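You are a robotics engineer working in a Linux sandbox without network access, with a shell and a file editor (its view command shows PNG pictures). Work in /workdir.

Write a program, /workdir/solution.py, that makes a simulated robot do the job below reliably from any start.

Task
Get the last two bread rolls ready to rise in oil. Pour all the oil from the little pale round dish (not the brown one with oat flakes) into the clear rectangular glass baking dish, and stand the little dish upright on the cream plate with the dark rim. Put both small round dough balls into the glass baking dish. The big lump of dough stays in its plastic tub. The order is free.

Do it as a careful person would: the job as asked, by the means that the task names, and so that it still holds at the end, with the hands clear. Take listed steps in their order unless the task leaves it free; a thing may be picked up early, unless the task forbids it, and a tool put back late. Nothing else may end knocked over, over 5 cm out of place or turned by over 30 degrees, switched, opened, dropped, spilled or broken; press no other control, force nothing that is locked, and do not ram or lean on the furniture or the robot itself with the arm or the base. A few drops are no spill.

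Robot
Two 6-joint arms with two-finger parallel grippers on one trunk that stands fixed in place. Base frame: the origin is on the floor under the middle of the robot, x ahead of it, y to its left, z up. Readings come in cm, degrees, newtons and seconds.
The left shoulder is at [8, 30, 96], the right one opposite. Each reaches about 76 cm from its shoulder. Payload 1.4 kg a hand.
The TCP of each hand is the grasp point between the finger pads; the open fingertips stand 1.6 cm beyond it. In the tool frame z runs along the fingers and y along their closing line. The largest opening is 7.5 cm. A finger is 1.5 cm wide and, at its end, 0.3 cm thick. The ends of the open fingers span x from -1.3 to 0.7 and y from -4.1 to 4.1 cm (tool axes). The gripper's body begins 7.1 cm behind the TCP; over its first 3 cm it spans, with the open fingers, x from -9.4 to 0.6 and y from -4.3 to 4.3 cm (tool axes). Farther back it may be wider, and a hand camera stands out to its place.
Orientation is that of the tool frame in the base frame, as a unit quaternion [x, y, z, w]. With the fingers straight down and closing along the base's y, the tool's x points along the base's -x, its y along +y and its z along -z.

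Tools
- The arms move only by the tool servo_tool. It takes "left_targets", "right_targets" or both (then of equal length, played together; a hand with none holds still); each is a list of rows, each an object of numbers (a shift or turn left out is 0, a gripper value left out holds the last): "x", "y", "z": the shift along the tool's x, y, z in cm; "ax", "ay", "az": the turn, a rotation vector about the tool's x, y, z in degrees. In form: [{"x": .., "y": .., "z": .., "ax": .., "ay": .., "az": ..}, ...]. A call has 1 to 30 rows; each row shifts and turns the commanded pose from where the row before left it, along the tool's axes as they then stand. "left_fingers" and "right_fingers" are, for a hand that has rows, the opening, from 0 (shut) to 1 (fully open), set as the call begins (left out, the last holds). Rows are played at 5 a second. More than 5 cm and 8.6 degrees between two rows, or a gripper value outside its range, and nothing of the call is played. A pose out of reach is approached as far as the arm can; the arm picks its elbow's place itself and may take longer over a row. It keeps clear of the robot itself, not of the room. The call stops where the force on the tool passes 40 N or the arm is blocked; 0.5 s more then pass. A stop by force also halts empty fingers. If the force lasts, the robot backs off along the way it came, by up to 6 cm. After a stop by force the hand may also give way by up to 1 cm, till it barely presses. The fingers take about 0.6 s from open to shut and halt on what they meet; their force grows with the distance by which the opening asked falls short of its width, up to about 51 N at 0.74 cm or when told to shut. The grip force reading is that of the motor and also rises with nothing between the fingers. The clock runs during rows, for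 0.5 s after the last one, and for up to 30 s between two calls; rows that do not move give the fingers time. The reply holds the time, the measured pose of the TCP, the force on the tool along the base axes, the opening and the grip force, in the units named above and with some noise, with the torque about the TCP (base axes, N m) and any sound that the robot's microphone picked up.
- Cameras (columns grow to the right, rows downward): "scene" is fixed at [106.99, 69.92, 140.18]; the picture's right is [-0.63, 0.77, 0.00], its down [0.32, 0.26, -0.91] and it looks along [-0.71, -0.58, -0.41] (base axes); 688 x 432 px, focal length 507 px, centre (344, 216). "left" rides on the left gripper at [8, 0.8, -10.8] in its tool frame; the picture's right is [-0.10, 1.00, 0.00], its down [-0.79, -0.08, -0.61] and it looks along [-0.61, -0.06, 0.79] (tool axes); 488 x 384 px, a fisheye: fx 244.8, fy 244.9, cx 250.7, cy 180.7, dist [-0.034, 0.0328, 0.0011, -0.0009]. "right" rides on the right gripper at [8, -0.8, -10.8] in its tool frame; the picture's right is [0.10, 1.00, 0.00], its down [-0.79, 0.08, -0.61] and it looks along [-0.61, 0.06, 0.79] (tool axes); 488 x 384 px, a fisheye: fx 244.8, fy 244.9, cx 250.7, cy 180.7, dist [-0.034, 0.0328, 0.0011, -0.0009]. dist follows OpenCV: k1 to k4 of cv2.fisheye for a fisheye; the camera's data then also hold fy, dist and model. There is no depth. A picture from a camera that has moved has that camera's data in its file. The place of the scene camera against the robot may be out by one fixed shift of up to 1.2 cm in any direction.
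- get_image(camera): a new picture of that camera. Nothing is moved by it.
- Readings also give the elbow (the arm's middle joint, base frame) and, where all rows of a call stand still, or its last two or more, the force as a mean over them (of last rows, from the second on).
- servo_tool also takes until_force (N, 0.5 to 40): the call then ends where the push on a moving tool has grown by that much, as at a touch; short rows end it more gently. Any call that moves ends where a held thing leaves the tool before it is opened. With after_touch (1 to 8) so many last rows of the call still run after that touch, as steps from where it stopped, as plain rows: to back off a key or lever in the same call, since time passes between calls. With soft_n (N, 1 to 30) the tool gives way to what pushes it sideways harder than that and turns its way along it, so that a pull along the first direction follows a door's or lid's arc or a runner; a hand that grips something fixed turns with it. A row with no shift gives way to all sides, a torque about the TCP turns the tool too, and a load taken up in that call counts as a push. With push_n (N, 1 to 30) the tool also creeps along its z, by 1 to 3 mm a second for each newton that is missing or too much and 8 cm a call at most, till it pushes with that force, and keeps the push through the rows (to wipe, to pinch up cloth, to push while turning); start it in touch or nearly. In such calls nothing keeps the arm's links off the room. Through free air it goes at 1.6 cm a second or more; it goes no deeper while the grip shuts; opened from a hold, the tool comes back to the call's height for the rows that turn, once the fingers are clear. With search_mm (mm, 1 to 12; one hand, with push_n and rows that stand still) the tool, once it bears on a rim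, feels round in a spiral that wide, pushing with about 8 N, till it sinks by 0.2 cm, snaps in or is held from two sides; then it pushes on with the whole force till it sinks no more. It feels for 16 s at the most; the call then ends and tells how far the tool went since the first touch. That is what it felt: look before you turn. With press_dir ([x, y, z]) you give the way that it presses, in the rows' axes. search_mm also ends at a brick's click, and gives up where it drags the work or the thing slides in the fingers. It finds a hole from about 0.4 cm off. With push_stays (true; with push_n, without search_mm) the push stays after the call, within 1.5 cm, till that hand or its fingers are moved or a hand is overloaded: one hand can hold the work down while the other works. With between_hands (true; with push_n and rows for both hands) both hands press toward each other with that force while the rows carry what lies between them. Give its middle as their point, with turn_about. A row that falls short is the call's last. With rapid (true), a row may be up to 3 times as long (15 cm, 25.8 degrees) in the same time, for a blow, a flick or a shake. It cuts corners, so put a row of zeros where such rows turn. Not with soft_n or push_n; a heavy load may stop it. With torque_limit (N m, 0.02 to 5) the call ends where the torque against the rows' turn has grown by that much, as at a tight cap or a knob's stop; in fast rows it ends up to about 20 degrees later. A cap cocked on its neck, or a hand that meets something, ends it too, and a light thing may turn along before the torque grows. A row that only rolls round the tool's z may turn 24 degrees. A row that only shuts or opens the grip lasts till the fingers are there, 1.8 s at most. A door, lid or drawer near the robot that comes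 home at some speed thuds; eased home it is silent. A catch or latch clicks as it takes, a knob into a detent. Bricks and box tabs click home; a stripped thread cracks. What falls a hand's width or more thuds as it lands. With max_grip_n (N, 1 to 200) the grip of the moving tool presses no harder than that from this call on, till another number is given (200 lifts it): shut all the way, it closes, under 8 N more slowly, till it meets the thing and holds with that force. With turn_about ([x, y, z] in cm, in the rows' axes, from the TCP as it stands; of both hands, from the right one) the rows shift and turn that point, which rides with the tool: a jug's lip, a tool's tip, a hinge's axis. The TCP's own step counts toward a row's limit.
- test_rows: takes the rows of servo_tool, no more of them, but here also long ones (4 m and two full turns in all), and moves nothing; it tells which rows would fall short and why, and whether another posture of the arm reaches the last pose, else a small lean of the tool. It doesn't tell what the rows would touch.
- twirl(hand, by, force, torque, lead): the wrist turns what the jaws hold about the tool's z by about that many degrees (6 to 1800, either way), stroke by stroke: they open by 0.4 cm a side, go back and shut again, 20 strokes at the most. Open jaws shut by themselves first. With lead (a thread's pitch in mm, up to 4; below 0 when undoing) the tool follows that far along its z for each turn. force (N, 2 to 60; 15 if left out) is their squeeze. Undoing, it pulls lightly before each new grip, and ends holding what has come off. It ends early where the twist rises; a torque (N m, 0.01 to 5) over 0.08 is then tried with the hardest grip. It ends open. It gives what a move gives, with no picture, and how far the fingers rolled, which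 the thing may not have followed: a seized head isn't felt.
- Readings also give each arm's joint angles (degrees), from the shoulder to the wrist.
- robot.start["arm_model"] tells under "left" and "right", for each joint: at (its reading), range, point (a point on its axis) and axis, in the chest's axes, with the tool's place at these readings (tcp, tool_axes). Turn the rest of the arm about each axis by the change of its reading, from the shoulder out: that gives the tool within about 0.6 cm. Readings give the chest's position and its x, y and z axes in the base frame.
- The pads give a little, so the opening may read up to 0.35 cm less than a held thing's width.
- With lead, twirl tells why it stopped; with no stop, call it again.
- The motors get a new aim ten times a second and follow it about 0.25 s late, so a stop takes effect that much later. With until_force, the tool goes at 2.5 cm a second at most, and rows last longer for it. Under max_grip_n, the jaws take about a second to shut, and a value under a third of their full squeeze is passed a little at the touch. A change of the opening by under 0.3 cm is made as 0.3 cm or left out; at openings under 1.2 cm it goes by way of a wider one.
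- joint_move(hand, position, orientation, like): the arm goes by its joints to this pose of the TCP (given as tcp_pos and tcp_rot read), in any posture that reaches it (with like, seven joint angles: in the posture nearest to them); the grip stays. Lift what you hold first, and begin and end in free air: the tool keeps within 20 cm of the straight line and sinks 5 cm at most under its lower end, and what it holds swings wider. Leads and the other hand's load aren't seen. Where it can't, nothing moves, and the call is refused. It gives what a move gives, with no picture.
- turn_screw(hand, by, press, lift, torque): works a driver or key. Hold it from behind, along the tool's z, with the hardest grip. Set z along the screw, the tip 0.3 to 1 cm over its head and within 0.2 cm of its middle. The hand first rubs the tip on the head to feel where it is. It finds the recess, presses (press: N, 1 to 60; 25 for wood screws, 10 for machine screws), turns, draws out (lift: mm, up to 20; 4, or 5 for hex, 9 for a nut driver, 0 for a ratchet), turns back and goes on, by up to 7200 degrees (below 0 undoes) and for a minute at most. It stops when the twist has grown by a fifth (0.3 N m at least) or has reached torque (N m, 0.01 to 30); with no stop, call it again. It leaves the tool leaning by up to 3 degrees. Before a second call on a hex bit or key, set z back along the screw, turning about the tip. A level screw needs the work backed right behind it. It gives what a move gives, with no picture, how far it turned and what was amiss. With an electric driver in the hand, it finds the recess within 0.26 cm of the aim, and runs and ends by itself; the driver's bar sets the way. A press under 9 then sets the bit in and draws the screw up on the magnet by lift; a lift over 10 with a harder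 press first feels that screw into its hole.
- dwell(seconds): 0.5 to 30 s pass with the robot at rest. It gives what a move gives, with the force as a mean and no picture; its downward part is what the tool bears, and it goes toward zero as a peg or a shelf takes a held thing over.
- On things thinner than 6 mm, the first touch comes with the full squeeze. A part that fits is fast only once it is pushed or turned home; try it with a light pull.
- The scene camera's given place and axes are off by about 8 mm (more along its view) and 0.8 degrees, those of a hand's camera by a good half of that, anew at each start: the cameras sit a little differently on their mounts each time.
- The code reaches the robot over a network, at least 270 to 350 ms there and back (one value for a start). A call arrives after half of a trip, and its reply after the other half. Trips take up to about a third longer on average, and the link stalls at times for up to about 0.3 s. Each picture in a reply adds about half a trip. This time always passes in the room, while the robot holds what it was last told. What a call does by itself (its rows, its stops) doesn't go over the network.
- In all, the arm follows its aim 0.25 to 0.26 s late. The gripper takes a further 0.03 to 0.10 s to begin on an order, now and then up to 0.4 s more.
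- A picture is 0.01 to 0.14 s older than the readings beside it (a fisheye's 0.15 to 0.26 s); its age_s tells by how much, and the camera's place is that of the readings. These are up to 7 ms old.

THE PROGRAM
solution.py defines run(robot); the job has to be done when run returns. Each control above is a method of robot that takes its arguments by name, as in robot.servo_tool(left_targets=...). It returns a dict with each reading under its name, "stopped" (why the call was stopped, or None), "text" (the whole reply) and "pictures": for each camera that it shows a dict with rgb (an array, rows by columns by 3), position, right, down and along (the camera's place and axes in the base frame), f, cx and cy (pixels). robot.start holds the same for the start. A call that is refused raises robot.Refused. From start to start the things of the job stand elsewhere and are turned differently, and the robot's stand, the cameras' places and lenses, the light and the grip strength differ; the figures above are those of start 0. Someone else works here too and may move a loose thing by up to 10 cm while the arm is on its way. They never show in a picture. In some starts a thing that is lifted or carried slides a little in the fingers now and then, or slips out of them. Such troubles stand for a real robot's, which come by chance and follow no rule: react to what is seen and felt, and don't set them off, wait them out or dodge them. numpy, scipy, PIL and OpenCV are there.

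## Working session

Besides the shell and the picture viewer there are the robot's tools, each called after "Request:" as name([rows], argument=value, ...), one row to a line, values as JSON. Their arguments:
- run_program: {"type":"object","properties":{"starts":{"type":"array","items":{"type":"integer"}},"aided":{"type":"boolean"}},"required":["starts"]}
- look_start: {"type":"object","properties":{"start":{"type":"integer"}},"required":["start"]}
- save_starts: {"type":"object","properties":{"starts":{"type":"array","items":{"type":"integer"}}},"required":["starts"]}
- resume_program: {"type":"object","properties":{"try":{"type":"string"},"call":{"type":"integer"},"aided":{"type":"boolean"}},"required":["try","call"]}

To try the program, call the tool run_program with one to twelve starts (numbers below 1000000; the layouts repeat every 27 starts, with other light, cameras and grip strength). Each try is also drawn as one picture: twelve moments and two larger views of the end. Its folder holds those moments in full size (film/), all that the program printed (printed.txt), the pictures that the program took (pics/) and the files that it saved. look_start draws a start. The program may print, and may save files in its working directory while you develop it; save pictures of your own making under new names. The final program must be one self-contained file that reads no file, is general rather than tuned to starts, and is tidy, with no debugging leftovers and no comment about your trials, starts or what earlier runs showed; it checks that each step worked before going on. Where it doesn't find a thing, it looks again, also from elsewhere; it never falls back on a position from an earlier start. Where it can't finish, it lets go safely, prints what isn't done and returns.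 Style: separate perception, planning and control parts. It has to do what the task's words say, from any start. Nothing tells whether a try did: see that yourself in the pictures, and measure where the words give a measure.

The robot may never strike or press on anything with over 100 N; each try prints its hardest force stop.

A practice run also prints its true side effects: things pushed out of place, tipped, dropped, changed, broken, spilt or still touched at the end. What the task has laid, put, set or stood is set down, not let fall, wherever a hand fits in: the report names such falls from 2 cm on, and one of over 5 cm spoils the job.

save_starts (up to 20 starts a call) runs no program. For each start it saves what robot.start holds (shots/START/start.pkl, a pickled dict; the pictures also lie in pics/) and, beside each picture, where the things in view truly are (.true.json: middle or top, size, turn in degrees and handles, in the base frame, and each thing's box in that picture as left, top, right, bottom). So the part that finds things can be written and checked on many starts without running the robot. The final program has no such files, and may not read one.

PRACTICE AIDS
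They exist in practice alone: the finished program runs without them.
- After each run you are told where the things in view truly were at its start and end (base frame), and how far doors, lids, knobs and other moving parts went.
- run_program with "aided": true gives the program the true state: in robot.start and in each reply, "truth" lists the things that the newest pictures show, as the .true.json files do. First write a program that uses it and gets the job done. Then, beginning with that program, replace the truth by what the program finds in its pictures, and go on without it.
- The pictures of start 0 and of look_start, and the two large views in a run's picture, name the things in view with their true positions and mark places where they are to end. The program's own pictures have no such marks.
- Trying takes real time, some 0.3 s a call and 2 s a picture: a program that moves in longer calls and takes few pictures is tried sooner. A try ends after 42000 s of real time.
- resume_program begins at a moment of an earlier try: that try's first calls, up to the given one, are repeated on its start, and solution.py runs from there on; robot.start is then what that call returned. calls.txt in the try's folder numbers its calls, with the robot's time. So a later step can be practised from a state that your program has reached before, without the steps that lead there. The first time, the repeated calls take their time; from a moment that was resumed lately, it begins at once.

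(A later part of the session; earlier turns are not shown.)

```bash
cd /workdir && wc -l src/*.py && ls runs | tail -8 && cat src/e_job.py
```

```text
   99 src/a_geom.py
  130 src/b0_view.py
  213 src/b1_find.py
  275 src/c_plan.py
   85 src/d_ctrl.py
  144 src/e_aided.py
  353 src/e_job.py
   30 src/z_dev.py
 1329 total
010_start3
011_start22
012_start0
012_start22
013_start0
013_start17
013_start22
013_start3


LOOKOUTS = [(42, -10), (46, 42), (48, 16), (64, -12), (64, 42), (66, 14), (46, -30), (52, 56)]
DOUGH_FORCE, DOUGH_NARROWEST = 1.0, 3.4


@dataclass
class Hold:
    """A thing in the fingers: who holds it, how, and where it was picked up."""
    arm: Arm
    shape: Shape
    origin: np.ndarray
    in_tool: np.ndarray
    height_error: float
    tilt_error: np.ndarray = None

    @property
    def in_bowl(self):
        """The tool's read pose in the frame of the bowl, when that is truly level."""
        return inverse(self.in_tool @ self.tilt_error)


class Job:
    """The steps of the job, each of which checks its own result."""

    def __init__(self, robot):
        self.arms = [Arm(robot, hand) for hand in HANDS]
        self.eyes, self.world, self.hold = Eyes(robot), World(), None
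        self.poured, self.bowl_on_plate, self.balls_in_glass = False, False, 0

    # Finding things

    def use(self, arm):
        for other in self.arms:
            if other is not arm:
                other.park()
        return arm

    def look_down_on(self, target, **stand_off):
        arm = self.use(min(self.arms, key=lambda arm: distance(arm.kinematics.base, target)))
        arm.travel(viewpoint(arm.kinematics, target, **stand_off), opening=FULL_OPENING, max_grip_n=200.0)
        return self.eyes.look(arm.hand)

    def search(self, shape, wanted=lambda place: True):
        """Looks closely wherever the scene camera suspects the thing, then all over the worktop."""
        hints = [seen.place for seen in detect(self.eyes.look("scene"), shape, WORK_AREA, 6) if wanted(seen.place)]
        for target in sorted(hints[:2], key=lambda place: place[0] * (shape is BALL)) + LOOKOUTS:
            view = self.look_down_on(target)
            found = [seen for seen in detect(view, shape, around(target, 16), 5) if wanted(seen.place)]
            if found:
                seen = min(found, key=lambda seen: 0.01 * distance(seen.place, target) - seen.match * (shape is not BALL))
                if shape is not BALL:
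                    self.eyes.anchor(shape, seen.place, 0.03 * np.linalg.norm(view.eye_in(seen.frame)))
                return seen.place
        raise Mishap(f"no {shape.name} was found")

    def spot(self, arm, shape, place):
        """Sees the thing again from close by, where it was or up to a hand's length from there."""
        view = self.eyes.look(arm.hand)
        found = detect(view, shape, around(place, 4), 2) or detect(view, shape, around(place, 13))
        if not found:
            raise Mishap(f"the {shape.name} is not where it was")
        return min(found, key=lambda seen: distance(seen.place, place)), view

    def glance(self):
        """Follows the glass dish and the plate with the scene camera; tells whether either has moved."""
        view, world, moved = self.eyes.look("scene"), self.world, False
        for name, shape in (("glass", GLASS), ("plate", PLATE)):
            old = getattr(world, name)
            found = detect(view, shape, WORK_AREA if old is None else around(old, 14), 3)
            if found and (old is None or shape is GLASS or distance(old, found[0].place) > 3):
                moved |= old is None or distance(old, found[0].place) > 1.5 or abs(old[2] - found[0].place[2]) > 6
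                setattr(world, name, found[0].place)
            elif not found and shape is GLASS and self.hold is None:
                world.glass = self.search_glass()
        return moved

    def search_glass(self):
        for target in ((54, 20), (54, 6), (54, 34)):
            found = detect(self.look_down_on(target, back=20.0, height=27.0), GLASS, around(target, 16))
            if found:
                return found[0].place
        raise Mishap("the glass dish was not found")

    # The oil

    def do_oil(self):
        if self.hold is None:
            self.world.plate = self.search(PLATE)
            self.world.bowl = self.search(BOWL)
            self.glance()
            if self.poured and self.check_bowl():
                return
            self.pick_bowl()
        if not self.poured:
            self.pour()
        self.stand_bowl_on_plate()
        self.world.bowl = self.world.plate
        if not self.check_bowl():
            raise Mishap("the oil dish does not stand on the plate")

    def choose_pinch(self):
        ratings = {(arm, side): rate_oil_job(arm.kinematics, self.world, side, not self.poured) + 0.1 * (side == arm.side)
                   for arm in self.arms for side in (-1, 1)}
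        note('ratings', {(arm.hand, side): round(float(value), 1) for (arm, side), value in ratings.items()})  # DEBUG
        best = max(ratings, key=ratings.get)
        if ratings[best] == -np.inf:
            raise Mishap("no hand can get at the oil dish")
        return best

    def pick_bowl(self):
        world = self.world
        for _ in range(4):
            arm, side = self.choose_pinch()
            level, pinch = spin(plan_bowl_pick(arm.kinematics, world, side)[0]), bowl_pinch(side)
            wall, planned = level @ up_the_wall(side), world.bowl
            hover = shifted(pose([*planned[:2], WORKTOP + BOWL_HEIGHT], level) @ pinch, 6.0 * wall)
            self.use(arm).travel(hover, opening=PINCH_OPENING, max_grip_n=200.0)
            seen, _ = self.spot(arm, BOWL, planned)
            world.bowl = seen.place
            self.eyes.anchor(BOWL, seen.place, 0.5)
            if not self.glance() and distance(planned, world.bowl) < 2:
                break
        else:
            raise Mishap("the oil dish does not stay where it is")
        bowl = seen.to_readings @ pose([*world.bowl[:2], WORKTOP + BOWL_HEIGHT], level)
        for height, tilt_slack in ((3.0, 2.0), (0.0, 4.0)):
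            arm.settle(shifted(bowl @ pinch, height * wall))
            view = self.eyes.look(arm.hand)
            in_tool, match = fit_bowl_in_hand(view, inverse(view.tool) @ bowl, tilt_slack)
            standing = view.tool @ in_tool
            if match < 0.4 or gap(bowl, standing)[0] > 1.6:
                raise Mishap("the oil dish has moved")
            bowl[:3, 3] = standing[:3, 3]
        arm.settle(bowl @ pinch, tries=2)
        arm.grip(0.0, rows=4)
        self.hold = Hold(arm, BOWL, arm.pose, inverse(arm.pose) @ standing, bowl[2, 3] - WORKTOP - BOWL_HEIGHT,
                         pose(axes=standing[:3, :3].T @ level))
        for lift in (2.0, CARRY_LIFT):
            self.watch_bowl()
            arm.settle(pose(bowl[:3, 3] + lift * UP, level) @ self.hold.in_bowl, 0.8, 2)
        self.watch_bowl()

    def watch_bowl(self, view=None):
        """Measures how the bowl now sits in the fingers; tells whether it has slid."""
        hold = self.hold
        in_tool, match = fit_bowl_in_hand(view or self.eyes.look(hold.arm.hand), hold.in_tool)
        if hold.arm.opening < 0.25:
            raise Mishap("the oil dish is not in the fingers")
        slid = match > 0.4 and any(gap(in_tool, hold.in_tool) > (0.5, 3.0))
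        if slid:
            hold.in_tool = in_tool
        return slid

    def pour(self):
        hold, arm = self.hold, self.hold.arm
        self.glance()
        for _ in range(5):
            option, room = plan_pour(arm.kinematics, self.world.glass, hold.in_bowl)
            note('pour', option, room)  # DEBUG
            if room < 3:
                self.put_back()
                raise Mishap(f"the {arm.hand} hand cannot reach the glass dish")
            path = shifted(pour_poses(option, np.linspace(0, POUR_TILT, 57), hold.in_bowl), hold.height_error * UP)
            arm.move(path[0], speed=10.0, turn_speed=25.0)
            if not self.watch_bowl() | self.glance():
                break
        else:
            raise Mishap("the oil dish or the glass dish keeps shifting")
        arm.play(list(path[1:]))
        arm.wait(3.0)
        self.watch_bowl()
        tipped = (arm.pose @ hold.in_tool)[2, 2] < np.cos(np.radians(POUR_TILT - 17))
        self.poured = tipped
        arm.play([*path[-3::-3], path[0]])
        if not tipped:
            raise Mishap("the oil dish was not tipped far enough")

    def stand_bowl_on_plate(self):
        hold, arm, world = self.hold, self.hold.arm, self.world
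        self.watch_bowl()
        self.glance()
        for _ in range(5):
            planned = world.plate
            bowl, room = plan_bowl_place(arm.kinematics, world, hold.in_bowl)
            if room < LEAST_ROOM:
                self.put_back()
                raise Mishap(f"the {arm.hand} hand cannot reach the plate")
            goal = shifted(bowl @ hold.in_bowl, hold.height_error * UP)
            arm.travel(shifted(goal, CARRY_LIFT * UP))
            if self.glance():
                continue
            arm.move(shifted(goal, 4.0 * UP), speed=8.0)
            seen, view = self.spot(arm, PLATE, planned)
            world.plate = seen.place
            if not self.watch_bowl(view) and distance(planned, world.plate) < 2.5:
                break
        else:
            raise Mishap("the plate does not stay where it is")
        goal = seen.to_readings @ shifted(bowl, [*(world.plate - planned)[:2], 0]) @ inverse(hold.in_tool)
        arm.settle(shifted(goal, 0.9 * UP), 0.5, 1, 4.0)
        arm.touch_down(goal)
        self.release()

    def check_bowl(self):
        """Whether the bowl is seen to stand upright on the floor of the plate."""
        for back in (11.0, 4.0):
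            view = self.look_down_on(self.world.plate, back=back)
            plates, bowls = (detect(view, shape, around(self.world.plate, 13), 3) for shape in (PLATE, BOWL))
            if plates and bowls and bowls[0].match > 0.55:
                self.world.plate, self.world.bowl = plates[0].place, bowls[0].place
                self.bowl_on_plate = distance(plates[0].frame[:, 3], bowls[0].frame[:, 3]) < 4.0
                return self.bowl_on_plate
        return False

    # The dough

    def do_balls(self):
        while self.balls_in_glass < 2:
            if self.hold is None:
                self.glance()
                self.pick_ball(self.search(BALL, self.outside_glass))
            self.lay_ball_in_glass()

    def outside_glass(self, place):
        return depth_in_glass(place, self.world.glass) < -1.0

    def pick_ball(self, ball):
        world = self.world
        for _ in range(4):
            arm, goal, offset = self.choose_ball_grip(ball)
            self.use(arm).travel(shifted(goal, 8.5 * UP), opening=BALL_OPENING, max_grip_n=200.0)
            seen, _ = self.spot(arm, BALL, ball)
            planned, ball = ball, seen.place
            if not self.glance() and distance(planned, ball) < 3:
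                break
        else:
            raise Mishap("the dough ball does not stay where it is")
        arm.settle(pose(seen.frame[:3, 3] + offset + 4.5 * UP, goal[:3, :3]), 0.5, 2, 10.0)
        near, _ = self.spot(arm, BALL, ball)
        if distance(near.place, ball) > 2:
            raise Mishap("the dough ball has moved")
        goal = pose(near.frame[:3, 3] + offset, goal[:3, :3])
        arm.settle(shifted(goal, 1.2 * UP), 0.5, 1)
        arm.touch_down(goal)
        self.eyes.look(arm.hand)  # DEBUG
        if arm.pose[2, 3] > goal[2, 3] + 1.6:
            raise Mishap("the fingers did not get down round the dough ball")
        arm.grip(DOUGH_NARROWEST, DOUGH_FORCE)
        self.eyes.look(arm.hand)  # DEBUG
        self.hold = Hold(arm, BALL, arm.pose, inverse(pose(offset, goal[:3, :3])),
                         arm.pose[2, 3] - offset[2] - WORKTOP - BALL_MIDDLE)
        world.balls = [other for other in world.balls if distance(other, ball) > 5]
        arm.move(shifted(arm.aim, 2.0 * UP), speed=3.0)

    def choose_ball_grip(self, ball):
        """The arm, its pose and its offset from the ball, judged from one picture of ball and dishes."""
        world = self.world
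        found = [seen.place for seen in detect(self.eyes.look("scene"), BALL, around(ball, 20))]
        world.balls = [place for place in world.balls if not self.outside_glass(place)]
        world.balls += filter(self.outside_glass, found)
        place = next((place for place in found if distance(place, ball) < 4), ball)
        for arm in sorted(self.arms, key=lambda arm: distance(arm.kinematics.base, ball)):
            goal, room = plan_ball_pick(arm.kinematics, world, place)
            if room > -0.5:
                offset = goal[:3, 3] - [*place[:2], WORKTOP + BALL_MIDDLE]
                return arm, shifted(goal, [*(ball - place)[:2], 0]), offset
        raise Mishap("no hand can get at the dough ball")

    def lay_ball_in_glass(self):
        hold, arm, world = self.hold, self.hold.arm, self.world
        for _ in range(4):
            goal, room = plan_ball_place(arm.kinematics, world, hold.origin, hold.in_tool[:3, 3])
            if room < LEAST_ROOM:
                self.put_back()
                raise Mishap(f"the {arm.hand} hand finds no room in the glass dish")
            goal = shifted(goal, hold.height_error * UP)
            arm.travel(shifted(goal, 7.5 * UP), speed=12.0)
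            if not self.glance():
                break
        else:
            raise Mishap("the glass dish does not stay where it is")
        if not self.holding():
            raise Mishap("the dough ball has slipped out")
        arm.settle(shifted(goal, 0.3 * UP), 0.5, 2, 7.0)
        self.eyes.look(arm.hand)  # DEBUG
        self.release()
        seen, _ = self.spot(arm, BALL, (goal @ hold.in_tool)[:, 3])
        if self.outside_glass(seen.place):
            raise Mishap("the dough ball is not in the glass dish")
        world.balls.append(seen.place)
        self.balls_in_glass += 1

    # Letting go and starting afresh

    def holding(self):
        arm = self.hold.arm
        if self.hold.shape is BOWL:
            return arm.opening > 0.25
        return arm.opening > DOUGH_NARROWEST + 0.2 or dough_in_fingers(self.eyes.look(arm.hand))

    def release(self):
        hold, arm = self.hold, self.hold.arm
        arm.grip(PINCH_OPENING if hold.shape is BOWL else RELEASE_OPENING, rows=2)
        self.hold = None
        away = arm.pose[:3, :3] @ hold.in_tool[:3, :3] @ up_the_wall(np.sign(hold.in_bowl[1, 3])) if hold.shape is BOWL else UP
        arm.move(shifted(arm.aim, 4.0 * away), shifted(arm.aim, 4.0 * away + 4.5 * UP), speed=8.0)

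    def put_back(self):
        arm, origin = self.hold.arm, self.hold.origin
        if distance(arm.pose[:, 3], origin[:, 3]) > 2:
            arm.travel(shifted(origin, 3.0 * UP), speed=10.0)
        arm.settle(origin, 0.4, 3)
        self.release()

    def recover(self):
        """Forgets a thing that has left the fingers and takes the empty hands out of the way."""
        if self.hold is not None:
            self.hold.arm.wait(1.0)
            if not self.holding():
                self.hold = None
        if self.hold is None:
            for arm in self.arms:
                arm.park()

    def attempt(self, step, tries):
        for _ in range(tries):
            try:
                self.recover()
                return step()
            except (Mishap, self.eyes.robot.Refused) as trouble:
                print(f"{trouble}; looking again")
                note('MISHAP', trouble)  # DEBUG

    def let_go(self):
        if self.hold is not None:
            self.put_back()
        self.recover()

    def left_to_do(self):
        states = {"the oil is not poured into the glass dish": self.poured,
                  "the oil dish does not stand on the plate": self.bowl_on_plate,
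                  f"only {self.balls_in_glass} of the 2 dough balls are in the glass dish": self.balls_in_glass >= 2}
        return [text for text, done in states.items() if not done]


def run(robot):
    job = Job(robot)
    for step, tries in ((job.do_oil, 6), (job.do_balls, 8)):
        job.attempt(step, tries)
        job.attempt(job.let_go, 3)
    for text in job.left_to_do():
        print("Not done:", text)
```

```bash
cd /workdir && cat src/a_geom.py src/b0_view.py src/b1_find.py
```

```text
import itertools
from dataclasses import dataclass, field

import cv2
import numpy as np
from scipy import ndimage, optimize
from scipy.spatial.transform import Rotation

WORKTOP = 90.0
BOWL_RADIUS, BOWL_HEIGHT, BOWL_WALL, BOWL_SLOPE = 4.2, 3.0, 0.3, 15.0
PLATE_RADIUS, PLATE_HEIGHT, PLATE_FLOOR = 8.9, 1.9, 0.4
GLASS_RIM, GLASS_CORNER, GLASS_HANDLE = np.array([16.3, 11.2]), 4.0, 19.7
GLASS_HEIGHT, GLASS_FLOOR = 5.5, 0.5
BALL_RADIUS, BALL_MIDDLE = 2.45, 1.75
FULL_OPENING = 7.5
UP = np.array([0.0, 0.0, 1.0])
HANDS = ("left", "right")
WORK_AREA = ((26.0, -40.0), (82.0, 64.0))


def rot(vector):
    return Rotation.from_rotvec(np.asarray(vector, float), degrees=True).as_matrix()


def rotvec(matrix):
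    return Rotation.from_matrix(matrix).as_rotvec(degrees=True)


def pose(position=(0, 0, 0), axes=np.eye(3)):
    position, axes = np.asarray(position, float), np.asarray(axes, float)
    result = np.zeros(np.broadcast_shapes(position.shape[:-1], axes.shape[:-2]) + (4, 4))
    result[..., :3, :3], result[..., :3, 3], result[..., 3, 3] = axes, position, 1
    return result


def shifted(frame, shift):
    return pose(frame[..., :3, 3] + shift, frame[..., :3, :3])


def apply(frame, points):
    return np.asarray(points, float) @ np.swapaxes(frame[..., :3, :3], -1, -2) + frame[..., None, :3, 3]


def inverse(frame):
    return np.linalg.inv(frame)


def unit(vector):
    return vector / np.linalg.norm(vector, axis=-1, keepdims=True)


def distance(a, b):
    return float(np.hypot(a[0] - b[0], a[1] - b[1]))


def around(place, reach):
    return np.asarray(place[:2]) - reach, np.asarray(place[:2]) + reach


def tool_pose(readings, hand):
    return pose(readings[hand + "_tcp_pos"], Rotation.from_quat(readings[hand + "_tcp_rot"]).as_matrix())


def grid(*axes):
    return np.array(list(itertools.product(*axes)), float)


def spin(degrees):
    return rot(np.multiply.outer(degrees, UP))


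def tool_axes(heading, tilt, roll=0.0):
    """Fingers down, tilted toward the heading and rolled about themselves."""
    angles = np.stack(np.broadcast_arrays(heading, 180 - np.asarray(tilt, float), roll), -1)
    return Rotation.from_euler("ZYZ", angles, degrees=True).as_matrix()


def rounded_box_distance(points, half, corner):
    q = np.abs(points) - (np.asarray(half) - corner)
    return np.linalg.norm(np.maximum(q, 0), axis=-1) + np.minimum(q.max(-1), 0) - corner


def glass_frame(glass):
    return pose([glass[0], glass[1], WORKTOP], rot([0, 0, glass[2]]))


def depth_in_glass(places, glass):
    """How far inside the glass dish's rim these places lie, seen from above."""
    local = (np.asarray(places)[..., :2] - glass[:2]) @ rot([0, 0, glass[2]])[:2, :2]
    return -rounded_box_distance(local, GLASS_RIM, GLASS_CORNER)


@dataclass
class World:
    """Where the things were last seen: x and y, and for the glass dish also its turn."""
    bowl: np.ndarray = None
    plate: np.ndarray = None
    glass: np.ndarray = None
    balls: list = field(default_factory=list)


class View:
    """One picture: its camera model, its colours and a map of its edges."""

    def __init__(self, picture):
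        axes = np.column_stack([picture["right"], picture["down"], picture["along"]])
        self.frame = pose(picture["position"], rot(rotvec(axes)))
        self.focal = np.array([picture["f"], picture.get("fy", picture["f"])])
        self.centre = np.array([picture["cx"], picture["cy"]]) - 0.5
        self.fisheye = picture.get("dist")
        self.tool = None
        self.rgb = picture["rgb"]
        self.lab = cv2.cvtColor(self.rgb.astype(np.float32) / 255, cv2.COLOR_RGB2Lab)
        self.white = np.median(self.lab[self.lab[..., 0] >= np.percentile(self.lab[..., 0], 70)], 0)
        self.edges, self.blurred = thin_edges(self.lab), {}

    def project(self, points):
        local = (points - self.frame[:3, 3]) @ self.frame[:3, :3]
        radius = np.hypot(local[..., 0], local[..., 1]) + 1e-9
        if self.fisheye is None:
            scale = 1 / np.maximum(local[..., 2], 1e-3)
        else:
            angle = np.minimum(np.arctan2(radius, local[..., 2]), 1.6)
            scale = angle * np.polyval([*self.fisheye[::-1], 1], angle ** 2) / radius
        return local[..., :2] * scale[..., None] * self.focal + self.centre

    def eye_in(self, frame):
        return (inverse(frame) @ self.frame)[:3, 3]

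    def match(self, segments, blur):
        """How well edges run along each set of short 3D segments: 1 at best, 0 by chance."""
        if blur not in self.blurred:
            edges = cv2.GaussianBlur(self.edges, None, blur) * np.float32(blur * np.sqrt(2 * np.pi))
            edges /= np.maximum(1, np.linalg.norm(edges, axis=-1, keepdims=True))
            self.blurred[blur] = np.dstack([edges, np.ones_like(edges[..., 0])])
        ends = self.project(segments)
        x, y = np.moveaxis(ends[..., 1, :] - ends[..., 0, :], -1, 0)
        cosine, sine, in_view = np.moveaxis(sample(self.blurred[blur], ends.mean(-2)), -1, 0)
        along = (cosine * (y * y - x * x) - sine * 2 * x * y) / (x * x + y * y + 1e-9)
        return along.mean(-1) / (0.4 + 0.6 * in_view.mean(-1))

    def colours(self, points):
        """Lightness (1 is white), chroma and hue at these points, freed of the picture's colour cast."""
        lab = sample(self.lab, self.project(points))
        lightness = lab[:, 0] / self.white[0]
        a, b = np.median(lab[:, 1:] - np.outer(lightness, self.white[1:]), 0)
        return lightness, np.hypot(a, b), np.degrees(np.arctan2(b, a))


def sample(image, pixels):
    flat = pixels.reshape(-1, pixels.shape[-2], 2).astype(np.float32)
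    parts = [cv2.remap(image, part, None, cv2.INTER_LINEAR) for part in np.array_split(flat, len(flat) // 30000 + 1)]
    return np.concatenate(parts).reshape(pixels.shape[:-1] + image.shape[2:])


def thin_edges(lab, faint=1.2):
    """One-pixel colour edges as doubled-angle vectors, nearly independent of contrast."""
    smooth = cv2.GaussianBlur(lab * np.float32([1, 1.5, 1.5]), None, 0.9)
    dx, dy = (cv2.Sobel(smooth, -1, *order, scale=1 / 8) for order in ((1, 0), (0, 1)))
    doubled = (dx * dx - dy * dy + 2j * dx * dy).sum(-1)
    strength, angle = np.sqrt(np.abs(doubled)), np.angle(doubled)
    pixels = np.dstack(np.meshgrid(np.arange(lab.shape[1]), np.arange(lab.shape[0])))
    step = np.dstack([np.cos(angle / 2), np.sin(angle / 2)])
    crest = (strength >= sample(strength, pixels + step)) & (strength > sample(strength, pixels - step))
    weight = crest * strength ** 2 / (strength ** 2 + faint ** 2)
    return np.dstack([weight * np.cos(angle), weight * np.sin(angle)]).astype(np.float32)


def climb(score, guess, spread, blurs=(3.0, 2.0, 1.2), count=120, rounds=14):
    """Maximises score(batch of parameters, blur) by differential evolution, from coarse to fine."""
    random = np.random.default_rng(0)
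    crowd = np.vstack([guess, guess + spread * random.standard_normal((count - 1, len(guess)))])
    for blur in blurs:
        values = score(crowd, blur)
        for _ in range(rounds):
            leaders = crowd[random.choice(np.argsort(-values)[:count // 6], count)]
            first, second = crowd[random.integers(count, size=(2, count))]
            trials = crowd + random.uniform(0.3, 0.9, (count, 1)) * (leaders - crowd + first - second)
            results = score(trials, blur)
            better = results > values
            crowd[better], values[better] = trials[better], results[better]
    return crowd[np.argmax(values)], float(values.max())


def segments_of(points):
    return np.stack([points[:-1], points[1:]], 1)


def arc(radius, height, first=0.0, last=360.0, count=48):
    return segments_of(spin(np.linspace(first, last, count + 1)) @ np.array([radius, 0, height]))


def resampled(points, count, measure=None):
    steps = np.linalg.norm(np.diff(points if measure is None else measure, axis=0), axis=1)
    lengths = np.concatenate([[0], np.cumsum(steps)])
    wanted = np.linspace(0, lengths[-1], count + 1)
    return np.column_stack([np.interp(wanted, lengths, column) for column in points.T])


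def placed(frames, segments):
    return apply(frames, segments.reshape(-1, 3)).reshape(frames.shape[:-2] + segments.shape)


def silhouette(profile, eye, count):
    """Outline of a body of revolution with these (radius, height) rings, seen from the eye."""
    points = np.concatenate([spin(np.arange(0, 360, 4.0)) @ [radius, 0, z] for radius, z in resampled(profile, 12)])
    across = unit(np.cross(UP, eye))
    seen = unit(points - eye) @ np.column_stack([across, np.cross(unit(eye), across)])
    hull = cv2.convexHull(seen.astype(np.float32), returnPoints=False)[:, 0]
    hull = np.append(hull, hull[0])
    return segments_of(resampled(points[hull], count, seen[hull]))


FINGER = np.array([[-4.1, 0, -3.5], [-0.87, 0, 1.39], [0.6, 0, 1.38], [0.6, 0.26, 1.38],
                   [0.44, 0.78, -0.91], [0.49, 2.2, -4.41], [0.9, 2.28, -6]])


def fit_mount(view, tool, opening):
    """Where the camera really sits on the hand, from the outline of its fingers."""
    legs = zip(FINGER, FINGER[1:], (10, 6, 2, 8, 10, 4))
    finger = np.concatenate([segments_of(np.linspace(a, b, count + 1)) for a, b, count in legs]) + [0, opening / 2, 0]
    outline = np.concatenate([finger, finger * [1, -1, 1]])

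    def score(offsets, blur):
        frames = tool @ pose(offsets[:, :3], rot(offsets[:, 3:]))
        return view.match(placed(frames, outline), blur) - 0.016 * np.square(offsets).sum(1)

    offset, _ = climb(score, np.zeros(6), np.full(6, 0.5), (4.0, 2.0, 1.2))
    return inverse(tool @ pose(offset[:3], rot(offset[3:]))) @ view.frame


BOWL_PROFILE = np.array([[BOWL_RADIUS, 0], [4.0, -1], [3.35, -2], [2.72, -2.6], [2.2, -BOWL_HEIGHT]])
BALL_PROFILE = np.array([[BALL_RADIUS * np.cos(a), BALL_MIDDLE * np.sin(a)] for a in np.linspace(-1.4, 1.4, 15)])


def mirrored(quarter, count):
    segments = segments_of(resampled(np.pad(quarter, ((0, 0), (0, 1))), count))
    return np.concatenate([segments * [x, y, 1] for x in (-1, 1) for y in (-1, 1)])


def glass_outline(eye=None):
    rim = np.array([[16.1, 0], [16.1, 7.3], [15.6, 9.1], [14.3, 10.4], [12.5, 10.9], [0, 10.9]])
    flange = np.array([[19.7, 0], [19.5, 4], [18.6, 7.5], [17.2, 10], [15.2, 11.4], [12.5, 11.8], [0, 11.8]])
    return np.concatenate([mirrored(rim, 12), mirrored(flange, 14)])


def bowl_outline(eye):
    toward = np.degrees(np.arctan2(eye[1], eye[0]))
    near_lip = arc(BOWL_RADIUS - BOWL_WALL, 0, toward - 70, toward + 70, 20)
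    return np.concatenate([silhouette(BOWL_PROFILE, eye, 56), near_lip])


def plate_outline(eye=None):
    return np.concatenate([arc(8.15, 0), arc(PLATE_RADIUS, 0, count=24)])


def ball_outline(eye):
    return silhouette(BALL_PROFILE, eye, 40)


def inner_colours(view, frame, profile):
    edge = silhouette(profile, view.eye_in(frame), 40)[:, 0]
    inner = np.concatenate([edge.mean(0) + part * (edge - edge.mean(0)) for part in (0.3, 0.55, 0.8)])
    return view.colours(apply(frame, inner))


def is_pale(view, frame):
    lightness, chroma, _ = inner_colours(view, frame, BOWL_PROFILE)
    return np.median(lightness) > 0.3 and chroma < 9


def has_dark_rim(view, frame):
    well, chroma, _ = view.colours(apply(frame, arc(7.0, -0.5)[:, 0]))
    rim = view.colours(apply(frame, arc(8.5, 0)[:, 0]))[0]
    return np.median((well - rim)[well > 0]) > 0.2 and chroma < 9


def is_dough(view, frame):
    """Dough-coloured and shaded like a ball, unlike the flat smears in the glass dish."""
    lightness, chroma, hue = inner_colours(view, frame, BALL_PROFILE)
    middle, bright = np.percentile(lightness, [50, 95])
    return middle > 0.45 and bright > 1.08 * middle and chroma > 9 and 60 < hue < 86


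def dough_in_fingers(view):
    _, chroma, hue = inner_colours(view, view.tool @ pose([0, 0, 0.5], 0.7 * np.eye(3)), BALL_PROFILE)
    note('dough in fingers', chroma, hue)  # DEBUG
    return chroma > 9 and 55 < hue < 90


@dataclass(frozen=True, eq=False)
class Shape:
    """What a thing looks like, and how far its turn and size may be from a first guess."""
    name: str
    height: float
    outline: object
    rough: np.ndarray
    step: float
    coloured: object = lambda view, frame: True
    turn: float = 0.0
    size: float = 0.0
    tilt: float = 3.0


GLASS = Shape("glass dish", GLASS_HEIGHT - 0.2, glass_outline, glass_outline()[::2], 1.5, turn=4.0)
BOWL = Shape("oil dish", BOWL_HEIGHT, bowl_outline, arc(BOWL_RADIUS - 0.1, 0, count=24), 0.5, is_pale)
PLATE = Shape("plate", PLATE_HEIGHT - 0.1, plate_outline, arc(8.4, 0, count=32), 0.7, has_dark_rim)
BALL = Shape("dough ball", BALL_MIDDLE, ball_outline, arc(BALL_RADIUS, 0, count=16) * [0.88, 1, 1], 0.5, is_dough,
             size=0.05, tilt=0.3)
GOOD_MATCH = 0.48


@dataclass
class Sighting:
    """A thing's place (x, y, turn), and the map from the room to the looking arm's readings."""
    place: np.ndarray
    to_readings: np.ndarray
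    frame: np.ndarray
    match: float


def candidates(view, shape, area, count):
    """The best few places for the shape on a grid over the area."""
    (x0, y0), (x1, y1) = area
    places = grid(np.arange(x0, x1, shape.step), np.arange(y0, y1, shape.step), [WORKTOP + shape.height])
    pixels = view.project(places)
    places = places[np.all((pixels > 0) & (pixels < view.rgb.shape[1::-1]), 1)]
    if len(places) == 0:
        return []
    turns = np.arange(-90, 90, 7.5) if shape.turn else [0.0]
    ranges = np.linalg.norm(view.frame[:3, 3] - places, axis=1)
    toward = unit(view.frame[:3, 3] - places)
    across = unit(np.cross(UP, toward))
    facing = np.stack([np.cross(across, toward), across, toward], -1)
    blur = float(np.clip(np.round(0.7 * shape.step * view.focal[0] / np.median(ranges)), 2, 4))
    scores = np.array([view.match(placed(pose(places, facing if shape is BALL else spin(turn)), shape.rough), blur)
                       for turn in turns])
    best_turn, scores, found = np.take(turns, scores.argmax(0)), scores.max(0), []
    while len(found) < count and scores.max() > 0.2:
        best = np.argmax(scores)
        found.append(np.array([*places[best, :2], best_turn[best]]))
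        scores[np.linalg.norm(places - places[best], axis=1) < 3.0] = 0
    return found


def refine(view, shape, guess):
    """Fits the shape near the guess, together with the error in a hand's height and tilt."""
    on_hand = view.tool is not None
    slack = np.array([shape.size, 2 * shape.size, 0.6 * on_hand, shape.tilt * on_hand, shape.tilt * on_hand])
    pivot = (view.tool if on_hand else view.frame)[:3, 3]

    def errors(values):
        return pose(pivot + np.outer(values[:, 5], UP), rot(np.pad(values[:, 6:], ((0, 0), (0, 1))))) @ pose(-pivot)

    def frames(values):
        middles = np.column_stack([values[:, :2], np.full(len(values), WORKTOP + shape.height)])
        return errors(values) @ pose(middles, spin(values[:, 2]) * (1 + values[:, None, [3, 3, 4]]))

    def score(values, blur):
        doubt = 0.004 * np.square(values[:, 3:] / (slack + 1e-6)).sum(1)
        return view.match(placed(frames(values), outline), blur) - doubt

    values, spread = np.append(guess, np.zeros(5)), np.array([0.8, 0.8, shape.turn, *slack])
    for blurs in ((3.0, 2.0), (1.2,)):
        outline = shape.outline(view.eye_in(frames(values[None])[0]))
        values, match = climb(score, values, spread, blurs, 80 if on_hand else 40)
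        spread = spread / 4
    return Sighting(values[:3], errors(values[None])[0], frames(values[None])[0], match)


def detect(view, shape, area, count=4):
    """All things of this shape and colour in the area, the clearest first."""
    found = []
    sightings = [refine(view, shape, guess) for guess in candidates(view, shape, area, count)]
    for sighting in sorted(sightings, key=lambda sighting: -sighting.match):
        new = all(distance(sighting.place, other.place) > 4 for other in found)
        if new and sighting.match > GOOD_MATCH and shape.coloured(view, sighting.frame):
            found.append(sighting)
    note('detect', shape.name, 'scene' if view.tool is None else 'hand', [('%.2f%s' % (s.match, '*' if any(s is f for f in found) else '' if shape.coloured(view, s.frame) else 'c'), s.place.round(1).tolist()) for s in sorted(sightings, key=lambda s: -s.match)[:4]], *([found[0].to_readings[:2, 2] * 57.3, found[0].frame[:3, 3]] if found and view.tool is not None else []))  # DEBUG
    return found


def fit_bowl_in_hand(view, in_tool, tilt_slack=6.0):
    """The bowl's pose in the tool frame, searched round the given one, and how well it matches."""
    def frames(values):
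        turned = rot(values[:, 3:5] @ in_tool[:3, :2].T) @ in_tool[:3, :3]
        return view.tool @ pose(in_tool[:3, 3] + values[:, :3], turned)

    def score(values, blur):
        return view.match(placed(frames(values), outline), blur) - 0.003 * np.square(values / slack).sum(1)

    slack, fits = np.array([0.6, 0.6, 0.6, tilt_slack, tilt_slack]), []
    for pitch in (-1.6, 0.0, 1.6):
        values = np.array([0, 0, 0, 0, pitch * tilt_slack])
        for blurs, spread in (((3.0, 2.0), slack), ((1.2,), slack / 4)):
            outline = bowl_outline(view.eye_in(frames(values[None])[0]))
            values, match = climb(score, values, spread, blurs, 60)
        fits.append((match, values))
    match, values = max(fits, key=lambda fit: fit[0])
    note('bowl in hand %.2f' % match, values)  # DEBUG
    return inverse(view.tool) @ frames(values[None])[0], match


class Eyes:
    """Takes the pictures and keeps the corrections to the cameras' given places."""

    def __init__(self, robot):
        self.robot, self.mounts = robot, {}
        self.anchors, self.scene_error = [], pose()
        for hand in HANDS:
            view, tool = View(robot.start["pictures"][hand]), tool_pose(robot.start, hand)
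            self.mounts[hand] = inverse(tool) @ view.frame, fit_mount(view, tool, robot.start[hand + "_gripper_width"])

    def look(self, camera):
        view = View(self.robot.get_image(camera=camera)["pictures"][camera])
        if camera == "scene":
            view.frame = view.frame @ self.scene_error
        else:
            given, true = self.mounts[camera]
            view.tool = view.frame @ inverse(given)
            view.frame = view.tool @ true
        return view

    def anchor(self, shape, place, doubt):
        """Corrects the scene camera by a thing whose place a hand has just measured to within doubt cm."""
        view = self.look("scene")
        found = detect(view, shape, around(place, 7), 2)
        if not found:
            return
        seen = min(found, key=lambda sighting: distance(sighting.place, place)).frame[:3, 3]
        doubt_px = doubt * view.focal[0] / np.linalg.norm(seen - view.frame[:3, 3])
        self.anchors.append(([*place[:2], WORKTOP + shape.height], view.project(seen), [doubt_px]))
        points, pixels, doubts = map(np.array, zip(*self.anchors))
        given = view.frame @ inverse(self.scene_error)

        def misfit(error):
            moved = apply(view.frame @ inverse(given @ pose(error[:3], rot(error[3:]))), points)
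            return np.append(error / [0.8, 0.8, 1.2, 0.8, 0.8, 0.8], (view.project(moved) - pixels) / doubts)

        error = optimize.least_squares(misfit, np.zeros(6), loss="soft_l1").x
        self.scene_error = pose(error[:3], rot(error[3:]))
        note('scene error', error)  # DEBUG
```

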